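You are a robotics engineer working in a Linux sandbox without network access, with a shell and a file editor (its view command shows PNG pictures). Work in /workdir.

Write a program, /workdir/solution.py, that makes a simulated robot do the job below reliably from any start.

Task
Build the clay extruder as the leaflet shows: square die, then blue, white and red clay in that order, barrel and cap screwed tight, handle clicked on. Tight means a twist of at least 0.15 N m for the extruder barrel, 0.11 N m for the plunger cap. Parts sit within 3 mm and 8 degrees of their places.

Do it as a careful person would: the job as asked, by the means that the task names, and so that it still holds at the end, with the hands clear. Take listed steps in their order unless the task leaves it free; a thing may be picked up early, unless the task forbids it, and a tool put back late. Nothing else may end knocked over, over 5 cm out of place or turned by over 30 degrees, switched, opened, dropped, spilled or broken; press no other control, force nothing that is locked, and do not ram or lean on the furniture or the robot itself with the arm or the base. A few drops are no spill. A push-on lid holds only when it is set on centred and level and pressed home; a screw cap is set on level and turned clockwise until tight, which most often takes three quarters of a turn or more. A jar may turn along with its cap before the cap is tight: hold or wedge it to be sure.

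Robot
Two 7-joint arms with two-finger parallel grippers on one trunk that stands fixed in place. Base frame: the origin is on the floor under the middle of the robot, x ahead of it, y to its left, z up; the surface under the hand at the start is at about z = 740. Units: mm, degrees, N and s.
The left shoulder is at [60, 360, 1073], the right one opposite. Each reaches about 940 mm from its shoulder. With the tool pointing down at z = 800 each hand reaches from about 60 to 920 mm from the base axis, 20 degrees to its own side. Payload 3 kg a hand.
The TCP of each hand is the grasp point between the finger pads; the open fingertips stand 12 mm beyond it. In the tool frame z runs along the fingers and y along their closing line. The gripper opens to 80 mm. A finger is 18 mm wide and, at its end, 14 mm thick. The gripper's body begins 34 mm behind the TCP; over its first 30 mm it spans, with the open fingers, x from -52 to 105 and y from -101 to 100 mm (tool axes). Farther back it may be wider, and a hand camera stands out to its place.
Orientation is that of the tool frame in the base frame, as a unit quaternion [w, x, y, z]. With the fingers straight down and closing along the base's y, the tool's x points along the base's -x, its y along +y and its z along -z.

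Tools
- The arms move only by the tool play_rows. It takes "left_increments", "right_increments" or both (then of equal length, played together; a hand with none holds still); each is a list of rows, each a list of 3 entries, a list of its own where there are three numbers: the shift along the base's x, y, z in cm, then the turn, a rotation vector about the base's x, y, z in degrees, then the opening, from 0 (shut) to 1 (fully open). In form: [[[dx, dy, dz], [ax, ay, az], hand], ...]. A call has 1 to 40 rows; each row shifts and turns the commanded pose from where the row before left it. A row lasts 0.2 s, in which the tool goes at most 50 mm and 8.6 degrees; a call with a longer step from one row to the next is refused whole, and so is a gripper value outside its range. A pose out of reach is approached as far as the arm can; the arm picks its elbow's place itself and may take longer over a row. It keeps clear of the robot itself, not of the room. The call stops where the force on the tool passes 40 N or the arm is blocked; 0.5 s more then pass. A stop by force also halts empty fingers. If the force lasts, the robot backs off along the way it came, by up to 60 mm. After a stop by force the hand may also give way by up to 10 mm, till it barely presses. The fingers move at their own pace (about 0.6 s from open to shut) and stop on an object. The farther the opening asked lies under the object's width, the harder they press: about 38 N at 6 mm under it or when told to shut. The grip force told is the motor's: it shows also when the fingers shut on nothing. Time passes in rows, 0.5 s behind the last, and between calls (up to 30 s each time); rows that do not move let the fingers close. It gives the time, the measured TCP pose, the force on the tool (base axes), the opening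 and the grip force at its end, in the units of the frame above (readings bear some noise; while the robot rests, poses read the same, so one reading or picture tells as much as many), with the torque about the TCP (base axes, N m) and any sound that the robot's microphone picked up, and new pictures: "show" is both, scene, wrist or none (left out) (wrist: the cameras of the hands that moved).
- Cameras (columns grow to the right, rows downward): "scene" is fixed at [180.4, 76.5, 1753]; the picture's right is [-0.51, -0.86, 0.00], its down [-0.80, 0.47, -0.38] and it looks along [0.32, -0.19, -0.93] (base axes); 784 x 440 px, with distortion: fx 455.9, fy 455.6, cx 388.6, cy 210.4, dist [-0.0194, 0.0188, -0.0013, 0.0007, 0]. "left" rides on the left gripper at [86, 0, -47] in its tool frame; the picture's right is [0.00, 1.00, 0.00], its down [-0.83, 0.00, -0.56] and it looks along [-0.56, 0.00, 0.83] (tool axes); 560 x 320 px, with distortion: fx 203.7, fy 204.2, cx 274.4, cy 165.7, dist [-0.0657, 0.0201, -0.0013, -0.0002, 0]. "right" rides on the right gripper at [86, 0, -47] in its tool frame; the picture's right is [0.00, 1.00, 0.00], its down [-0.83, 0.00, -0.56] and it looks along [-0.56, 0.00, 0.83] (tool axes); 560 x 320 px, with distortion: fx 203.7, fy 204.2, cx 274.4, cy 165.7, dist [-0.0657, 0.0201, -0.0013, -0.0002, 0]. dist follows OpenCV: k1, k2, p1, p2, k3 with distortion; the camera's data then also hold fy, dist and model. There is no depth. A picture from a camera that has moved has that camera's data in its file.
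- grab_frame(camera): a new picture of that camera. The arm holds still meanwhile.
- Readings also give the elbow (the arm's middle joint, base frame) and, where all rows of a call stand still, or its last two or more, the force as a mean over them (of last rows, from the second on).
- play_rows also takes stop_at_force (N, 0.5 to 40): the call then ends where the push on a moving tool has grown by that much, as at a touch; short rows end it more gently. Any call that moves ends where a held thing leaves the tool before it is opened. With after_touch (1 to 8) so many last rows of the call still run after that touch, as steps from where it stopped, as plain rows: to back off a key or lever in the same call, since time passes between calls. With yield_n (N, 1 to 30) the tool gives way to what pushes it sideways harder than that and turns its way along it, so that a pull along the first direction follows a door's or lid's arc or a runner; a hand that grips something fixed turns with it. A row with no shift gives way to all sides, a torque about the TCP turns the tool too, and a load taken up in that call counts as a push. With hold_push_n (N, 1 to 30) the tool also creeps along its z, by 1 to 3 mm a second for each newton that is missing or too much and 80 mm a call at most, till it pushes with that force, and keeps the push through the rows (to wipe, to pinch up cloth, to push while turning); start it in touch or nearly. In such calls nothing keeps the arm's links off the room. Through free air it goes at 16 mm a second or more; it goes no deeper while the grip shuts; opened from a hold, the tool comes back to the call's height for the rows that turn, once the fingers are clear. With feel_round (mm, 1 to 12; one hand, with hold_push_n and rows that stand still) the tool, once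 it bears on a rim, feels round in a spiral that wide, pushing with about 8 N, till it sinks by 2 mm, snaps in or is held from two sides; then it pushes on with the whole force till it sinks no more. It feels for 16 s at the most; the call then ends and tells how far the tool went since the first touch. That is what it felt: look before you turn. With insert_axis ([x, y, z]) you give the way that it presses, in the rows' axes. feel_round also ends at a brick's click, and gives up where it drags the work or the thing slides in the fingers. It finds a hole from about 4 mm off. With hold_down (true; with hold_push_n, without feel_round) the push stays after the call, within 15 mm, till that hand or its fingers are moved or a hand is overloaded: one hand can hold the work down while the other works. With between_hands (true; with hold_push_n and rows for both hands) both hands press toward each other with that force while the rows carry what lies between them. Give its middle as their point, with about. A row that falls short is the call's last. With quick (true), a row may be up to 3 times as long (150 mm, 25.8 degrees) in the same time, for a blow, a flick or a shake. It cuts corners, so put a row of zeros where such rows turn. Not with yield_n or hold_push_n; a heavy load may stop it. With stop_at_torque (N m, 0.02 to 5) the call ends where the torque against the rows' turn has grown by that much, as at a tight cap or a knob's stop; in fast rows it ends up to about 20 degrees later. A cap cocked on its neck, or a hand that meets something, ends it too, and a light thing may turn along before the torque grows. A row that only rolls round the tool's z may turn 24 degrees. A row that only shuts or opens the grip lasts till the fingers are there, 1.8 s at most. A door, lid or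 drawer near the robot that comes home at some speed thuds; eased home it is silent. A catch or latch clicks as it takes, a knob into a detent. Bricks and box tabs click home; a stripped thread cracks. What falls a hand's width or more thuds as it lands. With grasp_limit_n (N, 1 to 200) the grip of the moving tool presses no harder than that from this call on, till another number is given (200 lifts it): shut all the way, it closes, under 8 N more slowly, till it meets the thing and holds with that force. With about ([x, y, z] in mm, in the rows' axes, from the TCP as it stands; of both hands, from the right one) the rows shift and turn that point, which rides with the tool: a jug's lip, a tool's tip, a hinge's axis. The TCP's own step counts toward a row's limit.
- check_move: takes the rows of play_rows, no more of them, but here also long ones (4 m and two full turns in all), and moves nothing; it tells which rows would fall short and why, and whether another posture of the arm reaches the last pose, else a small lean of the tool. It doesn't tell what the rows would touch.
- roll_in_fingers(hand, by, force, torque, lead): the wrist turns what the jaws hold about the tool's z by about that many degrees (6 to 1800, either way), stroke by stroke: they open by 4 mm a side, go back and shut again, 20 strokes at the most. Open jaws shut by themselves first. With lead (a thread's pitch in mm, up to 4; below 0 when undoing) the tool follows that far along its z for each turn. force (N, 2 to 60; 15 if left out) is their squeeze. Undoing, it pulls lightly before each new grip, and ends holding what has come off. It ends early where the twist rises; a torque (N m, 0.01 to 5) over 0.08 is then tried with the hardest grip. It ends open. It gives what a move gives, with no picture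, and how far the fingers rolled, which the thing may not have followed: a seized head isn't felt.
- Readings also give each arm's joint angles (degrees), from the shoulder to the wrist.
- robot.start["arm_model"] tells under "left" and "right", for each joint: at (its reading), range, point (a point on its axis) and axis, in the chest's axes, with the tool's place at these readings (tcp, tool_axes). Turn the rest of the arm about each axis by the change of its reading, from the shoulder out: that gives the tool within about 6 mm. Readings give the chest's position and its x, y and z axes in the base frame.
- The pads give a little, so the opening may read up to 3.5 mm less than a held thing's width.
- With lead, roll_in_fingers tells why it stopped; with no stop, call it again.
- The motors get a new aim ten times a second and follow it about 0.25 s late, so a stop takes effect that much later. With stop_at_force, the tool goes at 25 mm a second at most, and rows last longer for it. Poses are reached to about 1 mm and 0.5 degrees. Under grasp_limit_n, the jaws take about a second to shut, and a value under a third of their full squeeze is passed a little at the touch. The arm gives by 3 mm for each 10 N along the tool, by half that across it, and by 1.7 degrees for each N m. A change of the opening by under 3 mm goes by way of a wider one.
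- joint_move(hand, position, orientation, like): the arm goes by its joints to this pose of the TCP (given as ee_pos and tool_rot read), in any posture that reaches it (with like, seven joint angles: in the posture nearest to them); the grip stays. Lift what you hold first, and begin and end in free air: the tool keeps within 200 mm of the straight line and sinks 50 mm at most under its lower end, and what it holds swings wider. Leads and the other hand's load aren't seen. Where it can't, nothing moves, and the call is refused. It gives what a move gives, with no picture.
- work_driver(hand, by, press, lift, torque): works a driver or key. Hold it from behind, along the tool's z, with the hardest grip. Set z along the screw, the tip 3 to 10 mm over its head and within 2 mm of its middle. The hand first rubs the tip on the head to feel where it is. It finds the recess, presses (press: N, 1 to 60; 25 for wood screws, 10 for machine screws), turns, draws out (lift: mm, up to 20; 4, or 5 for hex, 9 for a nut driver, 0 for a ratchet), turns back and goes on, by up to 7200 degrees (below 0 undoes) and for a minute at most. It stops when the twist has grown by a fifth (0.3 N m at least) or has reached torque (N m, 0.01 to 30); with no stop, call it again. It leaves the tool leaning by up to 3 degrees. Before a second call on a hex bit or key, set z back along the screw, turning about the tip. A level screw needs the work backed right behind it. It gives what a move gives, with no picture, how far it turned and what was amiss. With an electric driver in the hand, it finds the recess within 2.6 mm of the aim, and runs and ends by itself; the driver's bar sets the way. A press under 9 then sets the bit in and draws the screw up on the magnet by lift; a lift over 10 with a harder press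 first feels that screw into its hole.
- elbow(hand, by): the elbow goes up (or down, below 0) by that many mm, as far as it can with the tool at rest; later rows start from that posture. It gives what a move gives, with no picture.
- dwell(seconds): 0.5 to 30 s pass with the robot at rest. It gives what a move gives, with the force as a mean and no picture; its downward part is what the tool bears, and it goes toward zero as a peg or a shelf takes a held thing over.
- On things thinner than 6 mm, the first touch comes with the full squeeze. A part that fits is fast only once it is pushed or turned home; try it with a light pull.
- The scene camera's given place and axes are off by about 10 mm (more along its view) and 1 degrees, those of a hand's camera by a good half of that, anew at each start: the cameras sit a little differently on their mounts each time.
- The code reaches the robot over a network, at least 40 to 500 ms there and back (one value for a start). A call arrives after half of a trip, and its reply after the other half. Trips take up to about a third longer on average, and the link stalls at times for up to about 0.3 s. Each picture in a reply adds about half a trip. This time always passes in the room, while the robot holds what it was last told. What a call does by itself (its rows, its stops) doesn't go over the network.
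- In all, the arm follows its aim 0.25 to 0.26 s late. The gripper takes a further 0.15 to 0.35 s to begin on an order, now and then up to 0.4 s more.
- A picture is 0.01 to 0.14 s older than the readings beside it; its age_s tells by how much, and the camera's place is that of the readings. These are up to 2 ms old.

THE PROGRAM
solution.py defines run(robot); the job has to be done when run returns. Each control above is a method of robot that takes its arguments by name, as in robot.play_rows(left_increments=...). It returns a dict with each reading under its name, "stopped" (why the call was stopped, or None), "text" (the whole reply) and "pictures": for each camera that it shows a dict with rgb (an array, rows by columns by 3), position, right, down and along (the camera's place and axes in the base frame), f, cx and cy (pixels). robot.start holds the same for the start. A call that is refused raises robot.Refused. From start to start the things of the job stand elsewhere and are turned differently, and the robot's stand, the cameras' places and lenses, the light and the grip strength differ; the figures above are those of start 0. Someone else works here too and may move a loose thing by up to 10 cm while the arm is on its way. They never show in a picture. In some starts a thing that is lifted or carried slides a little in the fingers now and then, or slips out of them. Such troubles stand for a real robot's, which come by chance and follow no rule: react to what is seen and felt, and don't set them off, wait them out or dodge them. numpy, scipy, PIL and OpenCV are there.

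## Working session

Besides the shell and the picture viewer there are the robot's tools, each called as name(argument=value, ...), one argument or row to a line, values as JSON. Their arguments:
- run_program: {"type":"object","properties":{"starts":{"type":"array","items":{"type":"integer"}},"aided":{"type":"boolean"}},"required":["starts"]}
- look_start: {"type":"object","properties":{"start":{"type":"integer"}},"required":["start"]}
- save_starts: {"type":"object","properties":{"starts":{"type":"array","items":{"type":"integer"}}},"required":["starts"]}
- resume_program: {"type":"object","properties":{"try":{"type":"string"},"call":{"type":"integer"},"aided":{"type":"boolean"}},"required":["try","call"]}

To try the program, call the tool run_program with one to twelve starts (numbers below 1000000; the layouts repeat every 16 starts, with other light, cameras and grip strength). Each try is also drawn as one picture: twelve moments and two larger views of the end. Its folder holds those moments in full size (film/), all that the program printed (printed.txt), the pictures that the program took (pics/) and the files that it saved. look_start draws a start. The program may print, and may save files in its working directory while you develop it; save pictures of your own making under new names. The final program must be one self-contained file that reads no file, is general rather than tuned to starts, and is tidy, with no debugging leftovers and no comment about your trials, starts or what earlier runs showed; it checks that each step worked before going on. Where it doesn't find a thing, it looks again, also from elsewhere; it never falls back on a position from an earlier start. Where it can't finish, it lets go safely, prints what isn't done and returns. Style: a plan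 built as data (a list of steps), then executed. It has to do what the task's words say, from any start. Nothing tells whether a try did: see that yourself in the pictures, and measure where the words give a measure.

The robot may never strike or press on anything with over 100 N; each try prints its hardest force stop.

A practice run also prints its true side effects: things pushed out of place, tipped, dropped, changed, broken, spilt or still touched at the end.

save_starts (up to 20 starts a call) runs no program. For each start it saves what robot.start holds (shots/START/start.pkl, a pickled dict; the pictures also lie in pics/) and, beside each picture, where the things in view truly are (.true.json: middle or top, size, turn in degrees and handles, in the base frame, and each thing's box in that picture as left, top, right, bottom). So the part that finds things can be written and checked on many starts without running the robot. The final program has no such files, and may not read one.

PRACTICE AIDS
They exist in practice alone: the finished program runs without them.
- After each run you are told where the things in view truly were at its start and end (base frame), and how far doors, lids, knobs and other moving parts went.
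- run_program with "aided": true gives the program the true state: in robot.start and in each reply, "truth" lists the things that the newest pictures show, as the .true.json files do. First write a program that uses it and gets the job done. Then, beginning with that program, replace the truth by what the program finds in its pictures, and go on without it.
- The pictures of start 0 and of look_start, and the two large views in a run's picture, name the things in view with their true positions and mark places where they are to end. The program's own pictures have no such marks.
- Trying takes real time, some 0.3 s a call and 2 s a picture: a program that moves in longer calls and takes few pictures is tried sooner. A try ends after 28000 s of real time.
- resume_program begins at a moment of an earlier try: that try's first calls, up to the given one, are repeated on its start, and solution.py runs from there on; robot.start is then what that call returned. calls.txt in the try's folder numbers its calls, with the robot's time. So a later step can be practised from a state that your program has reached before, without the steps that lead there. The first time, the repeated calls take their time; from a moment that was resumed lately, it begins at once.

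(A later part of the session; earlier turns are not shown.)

```bash
cd /workdir && cat src/d_find.py src/f_cell.py
```

```text
# ---------------------------------------------------------------------------- finding things

TABLE_CHART = ((230, -680), (1150, 560))
TABLE_GUESS = 740.0
SWEEP_HEIGHT = 1045.0
UNKNOWN_HEIGHT = 45.0  # allowed for whatever lies on the table and is not recognised
GLIMPSED, SEEN, CLEAR = 0.4, 0.5, 0.7  # grades of agreement between a part's pose and pictures
BORE_TONES = {DIE: (0.0, -0.1, -0.1), BLUE: (-1.2, -0.35, 0.7), WHITE: (-0.5, -0.15, 0.28), RED: (-0.8, 0.4, 0.33)}


def level(xs, ys, height, pitch=4):
    return np.array(list(product(np.arange(xs[0], xs[1] + 0.1, pitch), np.arange(ys[0], ys[1] + 0.1, pitch), [height])))


def fit_stand(views, stand, fixes, reaches):
    """Fits the stand and the fixes of the cameras to its edges. Gives its pose and how well it fits."""
    camera_spread = [6, 6, 10, 0.5, 0.5, 0.5, 0.3, 0.3, 0.3]
    slots = {id(fix): slice(4 + 9 * k, 13 + 9 * k) for k, fix in enumerate(fixes)}

    def model(numbers, view):
        return pose(numbers[:3], numbers[3] * Z), numbers[slots[id(view.fix)]]

    start = np.concatenate([stand[:3, 3], [bearing(stand[:, 0])], *fixes])
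    usual = np.r_[start[:2], TABLE_GUESS, start[3], np.zeros(9 * len(fixes))]
    numbers, fits = fit_edges([PLATE] + RIM, views, model, start, np.r_[20, 20, 0.1, 10, camera_spread * len(fixes)],
                              reaches, [(STAND_BODY, stand)], usual)
    for fix in fixes:
        fix[:] = numbers[slots[id(fix)]]
    return pose(numbers[:3], numbers[3] * Z), np.concatenate([[0], *fits.values()]).mean()


def spot_stand(views, table):
    """The stand's rough pose: a dark square plate on the wood, with a post on the far side of its cup."""
    plate, around = level((-40, 50), (-45, 45), table + 4, 5), level((-55, 65), (-60, 60), table + 4, 5)
    around = around[(abs(around[:, :2] - (5, 0)) > 54).any(1)]
    template = [('dark', 1, plate), ('dark', -1, around)]
    score, x, y, yaw = matches(views, Chart(*TABLE_CHART, 3), template, np.arange(-42, 43, 3), 1)[0]
    return pose((x, y, table), yaw * Z), score


def spot_wall(views, stand):
    """The y at which the wood ends on the right."""
    chart = Chart((stand[0, 3] - 200, -760), (stand[0, 3] + 150, -480), 2)
    warmth = chart.layer(views, [view.tones @ np.float32([0.3, 1, -1]) for view in views], stand[2, 3])[0]
    profile = np.median(warmth, axis=1)
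    return chart.point(0, np.argmax(profile[6:] - profile[:-6]) + 3)[1]


def spot_leaflets(views, table):
    """Poses of the leaflets' lower edges; each is a sheet of 420 by 300 mm that leans back."""
    template = [('paper', 0.25, level((0.58 * up,) * 2, (-200, 200), table + up, 5)) for up in (15, 60, 130, 220)]
    template += [('wood', 0.5, level((-20, -8), (-210, 210), table, 4)),
                 ('wood', 0.25, np.vstack([level((0, 20), (s * 226 - 6, s * 226 + 6), table) for s in (-1, 1)]))]
    found = matches(views, Chart(*TABLE_CHART, 4), template, np.arange(-40, 41, 2), 3, 330)
    return [fit_leaflet(views, pose((x, y, table), yaw * Z)) for score, x, y, yaw in found if score > 1.3]


def fit_leaflet(views, guess):
    def model(numbers, view):
        return nudged(guess, (*numbers[:2], 0), numbers[2] * Z), view.fix
    fits = [fit_edges(LEAFLET, views, model, (0, 0, yaw), np.array([20, 20, 10]), (8, 4, 2)) for yaw in (-6, 0, 6)]
    numbers, _ = max(fits, key=lambda fit: np.concatenate([[0], *fit[1].values()]).mean())
    return model(numbers, views[0])[0]


def spot_tile(views, table):
    """The pose of the grey tile, in a list that is empty if there is none."""
    around = level((-48, 48), (-106, 106), table + 6)
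    template = [('steel', 1, level((-34, 34), (-92, 92), table + 6)),
                ('wood', 1, around[(abs(around[:, :2]) > (41, 99)).any(1)])]
    found = matches(views, Chart(*TABLE_CHART, 3), template, np.arange(-90, 90, 2), 1)
    return [pose((x, y, table), yaw * Z) for score, x, y, yaw in found if score > 1.5]


def part_template(part, place):
    """Level slices through a part: its colours within, and the lack of them all round."""
    corners = apply(place, part.corners)
    low, high, template = corners[:, 2].min(), corners[:, 2].max(), []
    reach = norm(corners[:, :2], axis=1).max() + 10
    for height in np.arange(low + min(17, 0.9 * (high - low)) if tilt(place) < 45 else low + 13, high, 28):
        points = level((-reach, reach), (-reach, reach), height, 2)
        for colour in {piece.colour for piece in part.solid}:
            within = np.any([p.holds(apply(inv(place), points)) for p in part.solid if p.colour == colour], 0)
            if within.sum() > 4:
                gap = cKDTree(points[within]).query(points)[0]
                template += [(colour, 1, points[within]), (colour, -1, points[(gap > 5) & (gap < 10)])]
    return [(colour, 2 * weight / len(template), points) for colour, weight, points in template]


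def spot_part(part, views, chart, table, count):
    """Poses in which the part may be resting, going by its colours."""
    found = []
    for stance, period in part.stances:
        stance = raised(stance, table)
        yaws = np.arange(0, period, 10) if period else [0]
        found += [(score, pose((x, y, 0), yaw * Z) @ stance)
                  for score, x, y, yaw in matches(views, chart, part_template(part, stance), yaws, count)]
    best = max(score for score, _ in found)
    return [place for score, place in found if score > max(0.4 * best, 0.08)]


def nearest_views(views, point, count=6):
    showing = [view for view in views
               if view.inside(pixel := view.project(point), 12) and sample(view.free, pixel) > 0.5]
    return sorted(showing, key=lambda view: norm(view.eye - point))[:count]


def agreement(part, views, place, blockers=(), shaded=False):
    """From 0 to 1, how well the part's edges and, unless it is shaded, its colours show at that pose."""
    scores = []
    for view in views:
        points, normals, numbers = outline(part.pieces, place, view, blockers)
        if len(points) >= 10:
            pixels = view.project(apply(place, points))
            offset, weight = nearest_edges(view, pixels, normals, 2)
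            tones = sample(view.tones, pixels - 2 * normals).T
            colour = np.mean([COLOURS[piece.colour](*tones[:, numbers == k]).mean()
                              for k, piece in enumerate(part.pieces) if piece.colour and (numbers == k).any()] or [0])
            scores.append((np.mean(weight * ramp(abs(offset), 1.1, 0.5)), colour))
    if not scores:
        return 0.0
    edges, colour = np.mean(scores, 0)
    return edges if shaded else edges * ramp(colour, 0, 0.3)


def fit_part(part, views, place, spread, reaches, blockers=()):
    """The part's pose after a fit of its shift and its turn."""
    def model(numbers, view):
        return nudged(place, numbers[:3], numbers[3:], part.middle), view.fix
    numbers = fit_edges(part.pieces, views, model, np.zeros(6), np.array(spread), reaches, blockers)[0]
    return nudged(place, numbers[:3], numbers[3:], part.middle)


def measure_part(part, views, guess, table, blockers=()):
    """The pose of a resting part near a guess, and how well the views agree with it."""
    views = nearest_views(views, apply(guess, part.middle))
    place = fit_part(part, views, guess, (5, 5, 5, 10, 10, 10), (4, 2.5, 1.5), blockers)
    lean = min((tilt(stance) for stance, _ in part.stances), key=lambda lean: abs(lean - tilt(place)))
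    if abs(lean - tilt(place)) < 8:
        axis = (spin(bearing(place[:, 2])) @ pose(turn=lean * Y))[:3, 2]
        place = nudged(place, turn=swing(place[:3, 2], axis), pivot=part.middle)
        gaps = table + GROUNDS - apply(place, part.corners)[:, 2].min()
        gap = gaps[abs(gaps).argmin()]
        place = max((raised(place, gap * (abs(gap) < 3)) @ spin(yaw) for yaw in np.arange(0, part.period or 1, 10)),
                    key=lambda turned: agreement(part, views, turned, blockers))
        place = fit_part(part, views, place, (3, 3, 0.05, 0.01, 0.01, 10), (2, 1.5), blockers)
    return place, agreement(part, views, place, blockers)


def measure_held(part, view, held):
    """The pose of a part in the fingers, between which it may have slid down and turned."""
    pad, down = apply(inv(held), 3 * Z), -view.tool[2, :3]

    def slid(slide, turn, yaw):
        return nudged(held, max(slide, 0) * down, turn * Y, pad) @ spin(yaw)

    def model(numbers, _):
        return view.tool @ pose(numbers[3] * Y) @ slid(*numbers[:3]), view.fix

    def fitted(slide, turn):
        start, spread = (slide, turn, 0, 0), np.array([2, 2, 5, 0.5])
        numbers = fit_edges(part.pieces, [view], model, start, spread, (3, 2, 1.5))[0]
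        return agreement(part, [view], model(numbers, view)[0], shaded=True), numbers[:3]

    def travel(numbers):
        return norm((slid(*numbers) - held)[:3, 3])

    fits = [fitted(0, 0)]
    if fits[0][0] < CLEAR:
        fits += [fitted(slide, turn) for slide in (0, 3, 6, 9, 12) for turn in (-8, 0, 8)]
    score, numbers = max(fits, key=lambda fit: fit[0] - 0.08 * (travel(fit[1]) > 3))
    debug('in hand', part.name, numbers.round(1), round(score, 2), len(fits))
    if score < SEEN:
        return held
    return slid(*numbers) if travel(numbers) > 3 else slid(0, 0, numbers[2])


def shows_square_hole(view, place):
    """Whether the die's hole is in sight near that pose."""
    def model(numbers, _):
        return nudged(place, (*numbers[:2], 0), numbers[2] * Z), view.fix
    fits = [fit_edges([SQUARE_HOLE], [view], model, (0, 0, yaw), np.array([1, 1, 15]), (3, 2, 1.5))
            for yaw in (0, 30, 60)]
    best = max(np.concatenate([[0], *edges.values()]).mean() * (norm(numbers[:2]) < 3) for numbers, edges in fits)
    debug('hole', round(best, 2), [n.round(1) for n, _ in fits])
    return best > CLEAR


def shade_inside(view, place):
    """The part whose colour comes nearest to what shows at that pose, down the barrel."""
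    tone = sample(view.tones, view.project(apply(place, np.vstack([circle(r, 0, 12) for r in (2, 4, 6)])))).mean(0)
    debug('bore', tone.round(2))
    return min(BORE_TONES, key=lambda part: norm((tone - BORE_TONES[part]) * (0.3, 1, 1)))
# ---------------------------------------------------------------------------- the workplace

TALL_PARTS = [BARREL, CAP]
LEEWAY = 100  # how far someone may have moved a loose part


class Workplace:
    """What is known of the table, and the ways to look at it and to move over it."""

    def __init__(self, robot):
        readings = dict(robot.start)
        self.robot, self.arms = robot, [Arm(robot, side, readings) for side in ('right', 'left')]
        self.table, self.wall = TABLE_GUESS, -525.0
        self.backdrop = np.full(Relief.chart.size[::-1], SWEEP_HEIGHT - 35, np.float32)
        self.stand = self.bare = None
        self.fixtures = {}     # name or mounted part -> (pieces, pose): what is not to be picked up
        self.places = {}       # loose part -> its pose
        self.last_seen = {}    # loose part whose pose isn't known -> a point near which it was
        self.tried = []        # the tool's poses in all grasps so far

    def things(self, *without):
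        things = {**self.fixtures, **{part: (part.pieces, place) for part, place in self.places.items()}}
        return [thing for key, thing in things.items() if key not in without]

    def relief(self, *without, more=()):
        return Relief(self.table, self.backdrop, self.wall, self.things(*without) + list(more))

    def wary_relief(self):
        """Allows for the tall loose parts having been moved since they were seen."""
        corners = [apply(self.places[part], part.corners) for part in TALL_PARTS if part in self.places]
        return self.relief(more=[([cylinder(LEEWAY + 15, 0, points[:, 2].max())], pose((*points.mean(0)[:2], 0)))
                                 for points in corners])

    def cautious_relief(self):
        """Allows for the tallest of the parts to stand anywhere."""
        return self.relief(more=[([block((-2e3, 2e3), (-2e3, 2e3), (0, 120))], pose(self.table * Z))])

    def map_table(self, views):
        """Maps the bare wood and the wall, and bounds the heights of leaflets and things unknown."""
        chart = Relief.chart
        wood, seen = chart.layer(views, [view.likeness('wood') for view in views], self.table)
        self.bare, self.wall = (wood > 0.6) & (seen > 0.1), spot_wall(views, self.stand)
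        known = self.relief().grown(self.relief().own, 24) > self.table
        self.backdrop = np.where((wood > 0.3) | known, self.table, self.table + UNKNOWN_HEIGHT).astype(np.float32)
        grid = np.stack(np.meshgrid(*[np.arange(n) for n in chart.size]), -1) * chart.pitch + chart.low
        for leaflet in spot_leaflets(views, self.table):
            back, side = np.moveaxis((grid - leaflet[:2, 3]) @ leaflet[:2, :2], -1, 0)
            sheet = np.where((abs(side) < 220) & (back < 200), self.table + np.minimum(1.8 * (back + 6), 275), 0)
            np.maximum(self.backdrop, sheet, out=self.backdrop)

    def go(self, arm, goals, relief, opening=None):
        """Goes to the first of the poses to which there is a free way, the other arm being out of it."""
        for other in self.arms:
            if other is not arm:
                self.park(other)
        self.travel(arm, goals, relief, arm.opening if opening is None else opening)

    def travel(self, arm, goals, relief, opening):
        wary = self.wary_relief()
        for goal in goals:
            if route := arm.route(goal, opening, relief, wary) or arm.route(goal, opening, relief):
                with suppress(self.robot.Refused):
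                    return arm.follow(goal, opening, *route)
        raise NoWay(f'no free way for the {arm.side} arm')

    def park(self, arm):
        shoulder = arm.linkage.points[0, 1]
        home = pose((420, 1.07 * shoulder, 1090)) @ facing(-90 * np.sign(shoulder))
        if norm((arm.tool - home)[:3, 3]) > 10:
            self.travel(arm, [home], self.relief(), arm.opening)

    def look(self, arm, target, yaw=0, pitch=0, distance=150, relief=None, unlike=None, overhead=False):
        """A picture of the target, from the free viewpoint that is nearest to the one wished for.

        With unlike, an earlier view, the new one is from another direction; overhead, from straight above.
        """
        relief = relief or self.wary_relief()
        options = np.array(list(product(np.arange(-180, 180, 20), (-34, -17, 0, 15, 30, 45), (1, 1.2, 1.5, 2, 2.6))))
        tools = np.array([facing(yaw + a, b) for a, b, _ in options])
        cameras = tools @ arm.mount @ pose(arm.fix[:3])
        sights = np.tile(Z, (len(tools), 1)) if overhead else -cameras[:, :3, 2]
        tools[:, :3, 3] = target + sights * distance * options[:, 2:] - cameras[:, :3, 3]
        cost = (arm.strain(tools, relief, FULL_OPENING, 15) / 2 + abs(options[:, 0]) / 40
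                + abs(options[:, 1] - pitch) / 12 + 5 * (options[:, 2] - 1))
        lines = target + sights[:, None] * np.arange(25, distance, 5)[:, None]
        cost += 8 * (lines[..., 2] < relief.chart.read(relief.for_fingers[..., 1], lines)).any(1)
        cost[overhead & (options[:, 1] > -10)] = np.inf
        if unlike:
            cost += 6 * ramp(np.degrees(np.arccos(np.clip(sights @ unit(unlike.eye - target), -1, 1))), 40, 15)
        self.go(arm, [tools[k] for k in np.argsort(cost)[:25] if cost[k] < np.inf], relief, FULL_OPENING)
        return arm.picture()

    def look_twice(self, part, place, pitch=-17):
        """Close pictures of the part at that pose, from two sides."""
        middle, distance = apply(place, part.middle), 135 + part.length / 2
        arm, relief = self.nearest_arm(middle), self.wary_relief()
        first = self.look(arm, middle, 50, pitch, distance, relief)
        return [first, self.look(arm, middle, -50, pitch, distance, relief, unlike=first)]

    def survey(self):
        """Pictures of the whole table from high over it."""
        right, left = self.arms
        line, relief, views = [(440, -20), (600, -15), (740, 0)], self.relief(), []
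        for arm, y, spots in ((right, -340, line), (right, -110, line[::-1]), (left, 140, line[::-1])):
            for x, pitch in spots:
                self.go(arm, [pose((x, y, SWEEP_HEIGHT)) @ facing(0, pitch)], relief, FULL_OPENING)
                views.append(arm.picture())
        return views

    def measure_stand(self, views):
        """Finds the stand and, from close pictures of it, where each hand's camera truly sits."""
        fixes = [arm.fix for arm in self.arms]
        self.stand, score = spot_stand(views, self.table)
        if score < 0.35:
            raise Failed('the stand is not in sight')
        self.stand, _ = fit_stand(views, self.stand, fixes, (5, 4, 3, 2))
        self.map_table(views)
        relief, close = self.cautious_relief(), []
        for arm in self.arms[::-1]:
            middle = bearing(self.stand[:3, 3] - arm.linkage.points[0]) - 45 * np.sign(arm.linkage.points[0, 1])
            for yaw, pitch, distance in ((120, 0, 190), (60, -34, 210), (0, 15, 220), (-60, -17, 190), (-120, 0, 190)):
                close.append(self.look(arm, apply(self.stand, 50 * Z), middle + yaw, pitch, distance, relief))
                self.stand, _ = fit_stand(views + close, self.stand, fixes, (6, 3))
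        self.stand, fit = fit_stand(views + close, self.stand, fixes, (3, 2, 1.5, 1.5))
        if fit < 0.6:
            raise Failed('the stand does not show clearly')
        self.fixtures['stand'] = [PLATE] + STAND_BODY, self.stand
        return close

    def spot(self, part, views, around=None, reach=0):
        """Where the views show the part, the likeliest first: anywhere, or within reach of a point."""
        chart = Chart(*TABLE_CHART, 2) if around is None else Chart(around[:2] - reach, around[:2] + reach, 2)
        found = []
        for guess in spot_part(part, views, chart, self.table, 2 if 0 < reach < 100 else 6):
            middle = apply(guess, part.middle)
            if middle[1] > self.wall and Relief.chart.read(self.backdrop, middle) < self.table + 100:
                found.append(measure_part(part, views, guess, self.table, self.blockers(part)))
        return sorted(found, key=lambda option: -option[1])

    def blockers(self, part):
        """The tall things that may hide a part."""
        return [thing for thing in self.things(part) if thing[0] is not BOARD and thing[0] is not TILE]

    def note(self, part, place):
        """Records a loose part's pose, and from the parts on its pegs the board's."""
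        self.fixtures.pop(part, None)
        self.places[part] = place
        if all(pegged in self.places and abs(self.places[pegged][2, 3] - self.table - peg[2]) < 3
               for pegged, peg in BOARD_PEGS.items()):
            span = self.places[BARREL][:3, 3] - self.places[DIE][:3, 3]
            usual = BOARD_PEGS[BARREL] - BOARD_PEGS[DIE]
            if abs(norm(span) - norm(usual)) < 5:
                board = pose(self.places[BARREL][:3, 3], (bearing(span) - bearing(usual)) * Z)
                self.fixtures['board'] = BOARD, board @ pose(-BOARD_PEGS[BARREL])

    def take_stock(self):
        """Finds the stand and every part."""
        views = self.survey()
        views += self.measure_stand(views)
        self.map_table(views)
        for tile in spot_tile(views, self.table):
            self.fixtures['tile'] = TILE, tile
        for part in PARTS:
            for place, score in self.spot(part, views)[:1]:
                if score > GLIMPSED:
                    self.note(part, place)
        self.map_table(views)
        for part in PARTS:
            if part not in self.places:
                self.locate(part)

    def nearest_arm(self, point):
        return min(self.arms, key=lambda arm: norm(point - arm.linkage.points[0]) + 60 * (arm.side == 'left'))

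    def examine(self, part, guess):
        """Measures the part in two close pictures. Gives them, or nothing if it isn't there."""
        self.places[part] = guess
        try:
            views = self.look_twice(part, guess)
        finally:
            del self.places[part]
        found = [measure_part(part, views, guess, self.table, self.blockers(part))]
        if found[0][1] < CLEAR:
            found += self.spot(part, views, apply(guess, part.middle), 50)
        place, score = max(found, key=lambda option: option[1])
        debug('examine', part.name, apply(place, part.middle).round(1), round(tilt(place)), round(bearing(place[:, 0])), round(score, 2))
        if score < SEEN:
            return []
        self.note(part, place)
        return views

    def guesses(self, part):
        """Where the part may be: as last seen, then as seen from round that place, then anywhere."""
        if part in self.places:
            self.last_seen[part] = self.places[part][:3, 3]
            yield self.places[part]
        if part in self.last_seen:
            point, relief = np.r_[self.last_seen[part][:2], self.table], self.cautious_relief()
            views = [self.look(self.nearest_arm(point), point, yaw, -17, 290, relief) for yaw in (80, 0, -80)]
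            yield from [place for place, score in self.spot(part, views, point, 220)[:2] if score > GLIMPSED]
        yield from [place for place, score in self.spot(part, self.survey())[:4] if score > GLIMPSED / 2]

    def locate(self, part):
        """Finds the part and measures it. Gives the close pictures of it."""
        for guess in self.guesses(part):
            with suppress(NoWay):
                if views := self.examine(part, guess):
                    return views
        raise Failed(f'the {part.name} is nowhere to be seen')

    def check_neighbours(self, part, views):
        """Finds anew the tall parts near this one that the views don't show where they were."""
        for other in TALL_PARTS:
            place = self.places.get(other)
            if other is not part and place is not None and norm((place - self.places[part])[:2, 3]) < LEEWAY + 130:
                showing, blockers = nearest_views(views, apply(place, other.middle)), self.blockers(other)
                place = fit_part(other, showing, place, (1, 1, 0.2, 0.2, 0.2, 1), (2, 1.5), blockers)
                debug('neighbour', other.name, len(showing), round(agreement(other, showing, place, blockers), 2))
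                if agreement(other, showing, place, blockers) < SEEN:
                    self.locate(other)
```

```bash
cd /workdir && cat src/e_motion.py
```

```text
# ---------------------------------------------------------------------------- moving

FULL_OPENING = 80.0
MAX_LEAN = 55
HAND_POINTS = np.vstack([
    lattice((-19, 19), (-101, 101), (-35, -35), 17), lattice((-27, 27), (-101, 101), (-62, -90), 17),
    lattice((-53, -28), (-20, 20), (-85, -45), 14),                                    # plug
    lattice((74, 92), (-22, 22), (-84, -45), 15), lattice((106, 106), (-22, 22), (-84, -62), 15),    # camera
    lattice((45, 60), (-10, 10), (-80, -58), 15),                                      # its stalk
    lattice((-80, -25), (-75, 75), (-150, -105), 17), circle(48, -100, 18), circle(50, -150, 18),
    circle(55, -200, 18)])
UPRIGHT = np.array([0, 15, 0, 110, 0, 55, 0.0])
BALL = np.vstack([circle(np.sin(a), -np.cos(a), max(1, int(20 * np.sin(a)))) for a in np.radians([0, 20, 40, 60, 85])])


def finger_points(opening):
    points = np.vstack([lattice((-9, 9), (0, 14), (12, 12), 3.5), lattice((-9, 9), (0, 15), (-6, 3), 5),
                        lattice((-10, 10), (5, 23), (-15, -15), 5), lattice((-11, 11), (8, 30), (-25, -25), 5)])
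    points[:, 1] += opening / 2
    return np.vstack([points, points * (1, -1, 1)])


def carried(tools, points):
    return points @ tools[:, :3, :3].transpose(0, 2, 1) + tools[:, None, :3, 3]


def leans(tools):
    return np.degrees(np.arccos(np.clip(-tools[..., 2, 2], -1, 1)))


class Relief:
    """The heights of all that stands on the table, grown by a narrow, a middling and a wide margin."""
    chart = Chart(*TABLE_CHART, 2)

    def __init__(self, ground, backdrop, wall, things):
        self.wall = wall
        self.heights = np.full(backdrop.shape, ground, np.float32)
        for pieces, place in things:
            for piece in pieces:
                corners, layer = apply(place, piece.corners), np.zeros_like(self.heights)
                cv2.fillConvexPoly(layer, cv2.convexHull(self.chart.cells(corners)), float(corners[:, 2].max()))
                np.maximum(self.heights, layer, out=self.heights)
        self.own = self.heights
        everything = np.maximum(self.heights, backdrop)
        self.heights = np.where(backdrop > ground + UNKNOWN_HEIGHT + 1, everything, self.heights)
        self.for_fingers = np.dstack([self.grown(self.heights, margin) + 1.5 for margin in (2, 6, 12)])
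        self.for_body = np.dstack([self.grown(everything, margin) + margin / 3.5 for margin in (12, 20, 32)])

    def grown(self, heights, margin):
        size = 2 * int(margin / self.chart.pitch) + 1
        return cv2.dilate(heights, cv2.getStructuringElement(cv2.MORPH_ELLIPSE, (size, size)))

    def room(self, fingers, body, headroom=0.0):
        """For each set of points, how many of the three margins it keeps."""
        def above(layers, points):
            return (points[..., 2:] > self.chart.read(layers, points) + headroom).all(1)
        off_the_wall = body[..., 1].min(1)[:, None] > self.wall + np.array([12, 20, 32])
        return (above(self.for_fingers, fingers) & above(self.for_body, body) & off_the_wall).sum(1)


class Linkage:
    """An arm's kinematics, for many postures at once."""

    def __init__(self, start, side):
        model = start['arm_model'][side]
        chest = np.eye(4)
        chest[:3] = np.c_[np.transpose(start['chest axes']), start['chest position']]
        self.at, self.range = np.array(model['at']), np.array(model['range'])
        self.points, self.axes = apply(chest, model['point']), np.array(model['axis']) @ chest[:3, :3].T
        self.axes /= norm(self.axes, axis=1, keepdims=True)
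        self.tool = np.eye(4)
        self.tool[:3] = np.c_[chest[:3, :3] @ np.transpose(model['tool_axes']), apply(chest, model['tcp'])]
        self.screws = np.zeros((7, 4, 4))
        for screw, point, axis in zip(self.screws, self.points, self.axes):
            screw[:3] = np.c_[np.cross(np.eye(3), axis), np.cross(point, axis)]
        self.inward = -np.sign(self.points[0, 1] * self.axes[5, 1])
        self.to_elbow = np.sign((self.points[3] - self.points[5]) @ self.axes[4])

    def frames(self, joints):
        """The tool's poses, and the joints' points and axes."""
        moved, points, axes = np.tile(np.eye(4), (len(joints), 1, 1)), [], []
        for angle, screw, point, axis in zip(np.radians(joints - self.at).T, self.screws, self.points, self.axes):
            points.append(moved[:, :3, :3] @ point + moved[:, :3, 3])
            axes.append(moved[:, :3, :3] @ axis)
            angle = angle[:, None, None]
            moved = moved @ (np.eye(4) + np.sin(angle) * screw + (1 - np.cos(angle)) * screw @ screw)
        return moved @ self.tool, np.stack(points, 1), np.stack(axes, 1)

    def solve(self, tools, start=UPRIGHT):
        """Joint angles for the poses, with the third one kept: at 0 the elbow is upright. NaN out of reach."""
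        joints, used = np.tile(np.array(start, float), (len(tools), 1)), [0, 1, 3, 4, 5]
        for _ in range(16):
            now, points, axes = self.frames(joints)
            miss = np.c_[(tools - now)[:, :3, 3] / 300, (tools - now)[:, :3, 2]]
            rates = np.concatenate([np.cross(axes, now[:, None, :3, 3] - points) / 300,
                                    np.cross(axes, now[:, None, :3, 2])], 2)[:, used]
            step = np.linalg.solve(rates @ rates.transpose(0, 2, 1) + 1e-3 * np.eye(5), rates @ miss[..., None])[..., 0]
            joints[:, used] += np.degrees(step) / np.maximum(1, abs(step).max(1, keepdims=True) / 0.4)
        now, _, axes = self.frames(joints)
        roll = np.arctan2((np.cross(now[:, :3, 0], tools[:, :3, 0]) * axes[:, 6]).sum(1),
                          (now[:, :3, 0] * tools[:, :3, 0]).sum(1))
        middle = self.range[6].mean()
        joints[:, 6] = middle + wrapped(joints[:, 6] + np.degrees(roll) - middle)
        joints[norm(miss, axis=1) > 0.005] = np.nan
        return joints

    def strain(self, joints, relief, opening, headroom=0.0, load=None):
        """How awkward each posture is: infinite where a joint is near its end or something is in the way."""
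        cost, reached = np.full(len(joints), np.inf), ~np.isnan(joints).any(1)
        joints = joints[reached]
        tools, points, axes = self.frames(joints)
        wrist, inner, forearm = points[:, 5], self.inward * axes[:, 5], self.to_elbow * axes[:, 4]
        balls = [(wrist, 52), (wrist + 80 * inner, 50), (wrist + 80 * inner + 80 * forearm, 45),
                 (wrist + 40 * inner + 160 * forearm, 55), (wrist + 240 * forearm, 60), (points[:, 3], 130)]
        body = [carried(tools, HAND_POINTS)] + [centre[:, None] + radius * BALL for centre, radius in balls]
        fingers = [carried(tools, finger_points(opening))]
        if load is not None:
            body.append(carried(tools, load))
        room = relief.room(np.concatenate(fingers, 1), np.concatenate(body, 1), headroom)
        lean = leans(tools)
        # Left of each limit: the joints' ends, the stretched elbow, the arm across the chest,
        # a sideways lean on a straight wrist, and the lean itself.
        spare = np.c_[np.minimum(joints - self.range[:, 0], self.range[:, 1] - joints) - 7, joints[:, 3] - 38,
                      2 * (51 - joints[:, 0]), np.maximum(abs(joints[:, 5]) - 12, 20 - abs(joints[:, 4])),
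                      100 - abs(joints[:, 4]), MAX_LEAN - lean]
        cost[reached] = np.where(spare.min(1) > 0, np.array([np.inf, 5, 1.5, 0])[room] + (lean / 20) ** 1.5
                                 + 2 * ramp(spare[:, :-2], 20, 0).sum(1), np.inf)
        return cost

    def postures(self, tools, relief, opening, headroom=0.0):
        """For each pose the least awkward posture, with the elbow upright or to a side, and its strain."""
        best, least = np.tile(UPRIGHT, (len(tools), 1)), np.full(len(tools), np.inf)
        open_ones = leans(tools) < MAX_LEAN
        hands = [carried(tools[open_ones], points) for points in (finger_points(opening), HAND_POINTS)]
        open_ones[open_ones.copy()] = relief.room(*hands, headroom) > 0
        for third in (0, -22, 22):
            chosen = np.flatnonzero(open_ones & (least > 3))
            joints = self.solve(tools[chosen], UPRIGHT + third * np.eye(7)[2])
            cost = self.strain(joints, relief, opening, headroom) + abs(third) / 12
            better = cost < least[chosen]
            best[chosen[better]], least[chosen[better]] = joints[better], cost[better]
        return best, least


class Arm:
    """One arm with its hand and camera. readings is shared between the arms."""

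    def __init__(self, robot, side, readings):
        self.robot, self.side, self.readings = robot, side, readings
        self.linkage = Linkage(robot.start, side)
        self.opening = FULL_OPENING
        self.part = self.held = None       # what it holds, and that part's pose in the tool's frame
        self.fix = np.zeros(9)
        self.mount = inv(self.tool) @ View(robot.start['pictures'][side], self.tool, FULL_OPENING, self.fix).given

    def read(self, name):
        return np.array(self.readings[f'{self.side}_{name}'], float)

    @property
    def tool(self):
        w, x, y, z = self.read('tool_rot')
        return pose(self.read('ee_pos'), Rotation.from_quat([x, y, z, w]).as_rotvec(degrees=True))

    @property
    def width(self):
        return float(self.read('grip_width'))

    def picture(self):
        return View(self.robot.grab_frame(camera=self.side)['pictures'][self.side], self.tool, self.width, self.fix)

    def strain(self, tools, relief, opening, headroom=0.0):
        return self.linkage.postures(np.array(tools), relief, opening, headroom)[1]

    def route(self, goal, opening, *reliefs):
        """A way to the goal that is free in all the reliefs; the goal need be so in the first alone.

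        Gives how far to rise, the postures to swing through, and how far to sink from the last of them.
        """
        tool, joints = self.tool, self.read('joint angles')
        heights = np.arange(min(tool[2, 3], goal[2, 3]), max(tool[2, 3], goal[2, 3], 1090) + 30, 15)
        rises, sinks = np.maximum(heights - tool[2, 3], 0), np.maximum(heights - goal[2, 3], 0)
        starts = self.linkage.solve(np.array([raised(tool, rise) for rise in rises]), joints)
        starts[:, 6] = joints[6] + wrapped(starts[:, 6] - joints[6])
        posture = self.linkage.postures(goal[None], reliefs[0], opening)[0][0]
        ends = self.linkage.solve(np.array([raised(goal, sink) for sink in sinks]), posture)
        load = apply(self.held, self.part.corners[::6]) if self.part else None
        for arch, k in product((0, 10, 25), range(len(heights))):
            corners = [starts[k], (starts[k] + ends[k]) / 2 - arch * np.eye(7)[1], ends[k]]
            if np.isnan(corners).any():
                continue
            way = np.vstack([np.linspace(a, b, int(abs((b - a) * (3, 3, 2, 3, 1, 1, 0.6)).max() / 2.5) + 2)
                             for a, b in zip(corners, corners[1:])])
            cost = sum(self.linkage.strain(way, relief, max(opening, self.width), 10, load) for relief in reliefs)
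            leaving = np.arange(len(way)) < (len(way) / 4 if rises[k] > 100 else 0)
            if np.isfinite(cost[~(leaving & np.logical_and.accumulate(np.isinf(cost)))]).all():
                return rises[k], corners[1:] if arch else corners[2:], sinks[k]
        return None

    def call(self, control, **arguments):
        reply = getattr(self.robot, control)(**arguments)
        self.readings.update(reply)
        if self.part and self.width < 4:
            name, self.part = self.part.name, None
            raise Failed(f'the {name} slipped out of the fingers')
        return reply

    def play(self, tools, **options):
        rows = [[((b - a)[:3, 3] / 10).tolist(), turn_between(a, b).tolist(), self.opening / FULL_OPENING]
                for a, b in zip([self.tool, *tools], tools)]
        return self.call('play_rows', **{f'{self.side}_increments': rows}, **options)

    def glide(self, goal, step=10.0, **options):
        """Goes straight to a pose nearby."""
        start = self.tool
        shift, turn = (goal - start)[:3, 3], turn_between(start, goal)
        count = int(max(1, min(40, np.ceil(norm(shift) / step)), np.ceil(norm(turn) / 6)))
        return self.play([nudged(start, shift * k / count, turn * k / count) for k in range(1, count + 1)], **options)

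    def swing(self, joints, tool=None, halvings=3):
        """Goes to a posture by the joints. With a load, a swing that is refused is tried in halves."""
        tool = self.linkage.frames(joints[None])[0][0] if tool is None else tool
        x, y, z, w = Rotation.from_matrix(tool[:3, :3]).as_quat()
        try:
            self.unhindered(self.call('joint_move', hand=self.side, position=tool[:3, 3].tolist(),
                                      orientation=[w, x, y, z], like=joints.tolist()))
        except self.robot.Refused:
            if not (self.part and halvings):
                raise
            self.swing((self.read('joint angles') + joints) / 2, None, halvings - 1)
            self.swing(joints, tool, halvings - 1)

    def unhindered(self, reply):
        if reply['stopped']:
            raise Failed(f"the {self.side} arm was stopped: {reply['stopped']}")

    def follow(self, goal, opening, rise, postures, sink):
        if rise > 2:
            self.unhindered(self.glide(raised(self.tool, rise), 25))
        if opening != self.opening:
            self.set_opening(opening)
        for joints in postures[:-1]:
            self.swing(joints)
        self.swing(postures[-1], raised(goal, sink))
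        if sink > 2:
            self.unhindered(self.glide(goal, 20))
        if norm((goal - self.tool)[:3, 3]) > 8 or norm(turn_between(self.tool, goal)) > 4:
            raise Failed(f'the {self.side} arm fell short')

    def settle(self, goal, tolerance, point=(0, 0, 0)):
        """Trims the pose till that point of the tool is right: the joints stick by about a millimetre."""
        for _ in range(8):
            tool = self.tool
            miss, turn = apply(goal, point) - apply(tool, point), turn_between(tool, goal)
            if norm(miss[:2]) < tolerance and abs(miss[2]) < 2 * tolerance and norm(turn) < 1:
                return
            self.glide(nudged(tool, 0.8 * miss, 0.7 * turn, point))

    def lower(self, goal, point=(0, 0, 0), touch=4):
        """Takes that point of the tool down in short, corrected steps. Tells whether it met something."""
        idle = self.read('force')[2]
        for _ in range(25):
            tool = self.tool
            miss = apply(goal, point) - apply(tool, point)
            if miss[2] > -0.6:
                break
            step = nudged(tool, (*0.8 * miss[:2], max(miss[2], -2.5)), 0.5 * turn_between(tool, goal), point)
            if self.glide(step, stop_at_force=touch)['stopped'] or self.read('force')[2] > idle + touch:
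                return True
        return False

    def set_opening(self, opening, squeeze=200):
        self.opening = min(opening, FULL_OPENING)
        self.play([self.tool] * 3, grasp_limit_n=squeeze)

    def shut_on(self, part, width):
        """Shuts the fingers, and tells whether they stop at that width of the part."""
        self.set_opening(0, part.squeeze)
        return abs(self.width + 1 - width) < 3

    def let_go(self, room=17):
        self.part = None
        self.set_opening(self.width + room)
```

```bash
cd /workdir && cat src/g_handle.py
```

```text
# ---------------------------------------------------------------------------- handling parts

AWKWARD = 6  # the cost of a transfer with little room


@dataclass
class Transfer:
    """One way to take a part and to bring it to a goal without a change of grip."""
    cost: float
    arm: Arm
    grip: Grip
    opening: float
    grasp: np.ndarray      # the tool's pose on the part
    held: np.ndarray       # the part's pose in the tool's frame
    goal: np.ndarray


def transfers(work, part, place, goal, at_start, at_goal):
    """The ways to bring a part from a pose to a goal, given the reliefs at both.

    The easiest come first; a grasp like one that has been tried counts as harder.
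    """
    if not part.period:
        place = pose(place[:3, 3], swing(Z, place[:3, 2])) @ spin(bearing(place[:, 2]))
    ends = [place, place @ pose(2 * part.middle, 180 * X)][:1 + part.two_ended]
    turns = np.arange(0, 360, part.period or YAW_STEP) if tilt(goal) < 45 else [0, 180][:len(ends)]
    goals = np.array([nudged(goal, turn=turn * Z, pivot=part.middle) for turn in turns])
    found = []
    for grip in part.grips:
        pitches = np.arange(-grip.max_pitch, grip.max_pitch + 1, 7.5)
        options = [(raised(end @ grip.tool(roll, pitch), lift), end, lift) for end, roll, pitch, lift
                   in product(ends, grip.rolls, pitches, (0, 3, 5) if tilt(place) > 45 else (0,))]
        options = [option for option in options if leans(option[0]) < MAX_LEAN and abs(option[0][2, 1]) < 0.4]
        if not options:
            continue
        grasps, lifts = np.array([option[0] for option in options]), np.array([option[2] for option in options])
        helds = inv(grasps) @ np.array([option[1] for option in options])
        releases = goals[None] @ inv(helds)[:, None]
        _, first, same = np.unique(releases.reshape(-1, 16).round(2) + 0.0, True, True, axis=0)
        releases = releases.reshape(-1, 4, 4)[first]
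        twist = np.degrees(np.arccos(np.clip(np.einsum('gk,ok->og', goals[:, :3, 0], (grasps @ helds)[:, :3, 0]), -1, 1)))
        repeats = sum(norm((grasps - tried) * (60, 60, 60, 1), axis=(1, 2)) < 30 for tried in work.tried)
        extra = grip.cost + lifts / 3 + 6 * abs(grasps[:, 2, 1]) + 3 * repeats
        for arm in work.arms:
            openings = np.minimum(grip.width + np.array([24, 14]), FULL_OPENING)
            taking = np.array([arm.strain(grasps, at_start, opening) for opening in openings]) + [[0], [1]]
            giving, needed = np.full(len(releases), np.inf), np.unique(same.reshape(twist.shape)[taking.min(0) < np.inf])
            giving[needed] = np.maximum(*[arm.strain(raised(releases[needed], lift), at_goal, openings[1])
                                          for lift in (12, 45)])
            costs = giving[same].reshape(twist.shape) + twist / 400
            totals = costs.min(1) + taking.min(0) + extra
            found += [Transfer(totals[k], arm, grip, openings[taking[:, k].argmin()], grasps[k], helds[k],
                               goals[costs[k].argmin()]) for k in np.flatnonzero(totals < np.inf)]
    return sorted(found, key=lambda transfer: transfer.cost)


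def hover(work, part, ways):
    """Goes over the part by the first of the transfers that can be started, and gives that transfer."""
    relief, top = work.relief(), apply(work.places[part], part.corners)[:, 2].max()
    best = [way for arm in work.arms for way in [way for way in ways if way.arm is arm][:6]]
    for way in sorted(best, key=lambda way: way.cost):
        work.tried.append(way.grasp)
        with suppress(NoWay):
            work.go(way.arm, [raised(way.grasp, top + 28 - way.grasp[2, 3])], relief, way.opening)
            return way
    raise NoWay(f'no free way to the {part.name}')


def reach_down(arm, part, grasp):
    """Lowers the open fingers round a part."""
    arm.glide(raised(grasp, 5), 5, stop_at_force=6)
    if arm.tool[2, 3] > grasp[2, 3] + 8 or arm.lower(grasp) and arm.tool[2, 3] > grasp[2, 3] + 3:
        raise Failed(f'the fingers met something on the way to the {part.name}')


def pick_up(work, part, ways):
    """Takes the part by one of the transfers, and gives that transfer."""
    way = hover(work, part, ways)
    arm, blockers = way.arm, work.blockers(part)
    debug('way', part.name, arm.side, round(way.cost, 1), 'pitch', round(180 - tilt(way.held)), 'open', way.opening, 'to', way.goal[:3, 3].round())
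    views = [arm.picture()]
    seen = fit_part(part, views, work.places[part], (0.5, 0.5, 0.01, 0.01, 0.01, 1), (2, 1.5), blockers)
    score = agreement(part, views, seen, blockers, shaded=True)
    debug('hover', part.name, (seen - work.places[part])[:3, 3].round(1), round(score, 2))
    if score < 0.3 or norm((seen - work.places[part])[:3, 3]) > 3:
        raise Failed(f'the {part.name} is no longer where it was')
    reach_down(arm, part, way.grasp)
    offset = inv(arm.tool) @ way.grasp
    if not arm.shut_on(part, way.grip.width):
        raise Failed(f'the fingers missed the {part.name}')
    arm.part, arm.held = part, pose(offset[:3, 3] * (1, 0, 1), turn_between(pose(), offset) * Y) @ way.held
    work.last_seen[part] = work.places.pop(part)[:3, 3]
    start = arm.tool
    arm.glide(raised(start, 30), 5, stop_at_force=15)
    if arm.tool[2, 3] < start[2, 3] + 20:
        arm.let_go()
        raise Failed(f'the {part.name} is caught on something')
    return way


def carry(work, arm, goals):
    """Brings the held part over one of the goals, and sees how it sits in the fingers by then."""
    part = arm.part
    try:
        work.go(arm, [raised(goal, lift) @ inv(arm.held) for goal in goals for lift in (25, 45)], work.relief())
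    finally:
        work.last_seen[part] = arm.tool[:3, 3]
    arm.held = measure_held(part, arm.picture(), arm.held)
    debug('held', part.name, apply(arm.tool @ arm.held, part.middle).round(1), round(bearing((arm.tool @ arm.held)[:, 0])))


def feed(arm, mouth, depth, entry):
    """Lowers the held part through an opening till it is that deep or rests, which it mustn't short of the entry."""
    foot = arm.held[:3, 3]

    def reached():
        return mouth[2, 3] - apply(arm.tool, foot)[2]

    arm.glide(raised(mouth, 5) @ inv(arm.held), 4, stop_at_force=6)
    arm.settle(raised(mouth, 4) @ inv(arm.held), 0.5, foot)
    met = arm.lower(raised(mouth, -depth) @ inv(arm.held), foot)
    debug('feed', arm.part.name, met, round(reached(), 1), 'of', round(depth, 1), (arm.tool @ arm.held - mouth)[:2, 3].round(1))
    if met and (touched := reached()) < entry:
        arm.play([arm.tool] * 3, hold_push_n=6, feel_round=4, insert_axis=[0, 0, -1])
        debug('felt', round(reached(), 1), (arm.tool @ arm.held - mouth)[:2, 3].round(1))
        if reached() < min(entry - 0.7, touched + 2.5):
            raise Failed(f'the {arm.part.name} does not go in')


def put_down(work, arm):
    """Lowers the held part till it rests, and lets go of it."""
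    part = arm.part
    lowest = apply(arm.tool @ arm.held, part.corners)[:, 2].min()
    arm.glide(raised(arm.tool, work.table + 5 - lowest), 4, stop_at_force=4)
    arm.lower(raised(arm.tool, -12))
    work.note(part, arm.tool @ arm.held)
    arm.let_go()


def free_spots(work):
    """Upright poses on the bare wood with room all round, the handiest first."""
    chart, cup = Relief.chart, work.stand[:3, 3]
    free = work.bare & (work.relief().heights <= work.table)
    room = cv2.distanceTransform(free.astype(np.uint8), cv2.DIST_L2, 5) * chart.pitch
    points = cup + level((-220, 40), (-300, 240), 0, 20)
    points = points[(chart.read(room, points) > 35) & (norm(points - cup, axis=1) > 170) & (points[:, 1] > work.wall + 130)]
    spots = []
    for point in sorted(points, key=lambda point: norm(point[:2] - (600, -200)) - 3 * min(chart.read(room, point), 70)):
        if len(spots) < 5 and all(norm(point - other) > 70 for other in spots):
            spots.append(point)
    return [pose((*point[:2], work.table)) for point in spots]


def easiest(ways):
    return ways[0].cost if ways else np.inf


def ways_aside(work, part, goal, later, direct=np.inf):
    """Transfers to a free spot from which the part is brought to the goal, in the relief by then, more easily."""
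    place, relief, options = work.places[part], work.relief(part), []
    lying = [spin(yaw) @ part.stances[-1][0] for yaw in YAWS[::3] if tilt(place) > 45]
    for spot, attitude in product(free_spots(work), [pose()] + lying):
        if (onward := easiest(transfers(work, part, spot @ attitude, goal, later, later))) < direct - 2:
            ways = transfers(work, part, place, spot @ attitude, relief, relief)
            if easiest(ways) < direct + 1:
                options.append((easiest(ways) + onward, ways))
                if onward < 2 * AWKWARD:
                    break
    return min(options, key=lambda option: option[0])[1] if options else []


def move_aside(work, part, ways):
    way = pick_up(work, part, ways)
    carry(work, way.arm, [way.goal])
    put_down(work, way.arm)


def move_neighbour(work, part, goal, later):
    """Moves the nearest other loose part aside, if the hand could meet it on its way to this one."""
    gaps = {other: norm((place - work.places[part])[:2, 3]) for other, place in work.places.items() if other is not part}
    for other in sorted(gaps, key=lambda other: gaps[other] - other.length):
        if gaps[other] < 70 + other.length and work.locate(other) and (ways := ways_aside(work, other, goal, later)):
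            return move_aside(work, other, ways)
    raise Failed(f'the {part.name} lies where it cannot be gripped')


def make_handy(work, part, goal, relief, limit):
    """Finds the part and gives its transfers to the goal, in the relief that the function gives.

    Where all cost more than the limit, it first moves the part aside, or else what hems it in.
    """
    for _ in range(4):
        work.check_neighbours(part, work.locate(part))
        later = relief()
        ways = transfers(work, part, work.places[part], goal, later, later)
        if easiest(ways) > limit and (aside := ways_aside(work, part, goal, later, easiest(ways))):
            move_aside(work, part, aside)
        elif ways:
            return ways
        else:
            move_neighbour(work, part, goal, later)
    raise Failed(f'the {part.name} cannot be brought to its place')


def fetch(work, part, goal):
    """Finds the part and brings it over the goal. Gives the arm and the goal as turned for it."""
    way = pick_up(work, part, make_handy(work, part, goal, partial(work.relief, part), 2 * AWKWARD))
    carry(work, way.arm, [way.goal])
    return way.arm, way.goal


def free_hand(work, arm):
    """Puts what the hand holds down, on a free spot if it can, or opens it if it is shut on something that stands."""
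    if arm.part:
        now = arm.tool @ arm.held
        spots = np.array([nudged(now, (spot - now)[:3, 3], yaw * Z) for spot in free_spots(work) for yaw in YAWS[::3]])
        if len(spots):
            strain = arm.strain(raised(spots, 12) @ inv(arm.held), work.relief(), arm.width + 17)
            with suppress(NoWay):
                carry(work, arm, spots[np.argsort(strain)[:8]])
        put_down(work, arm)
    elif arm.opening == 0:
        arm.let_go()
```

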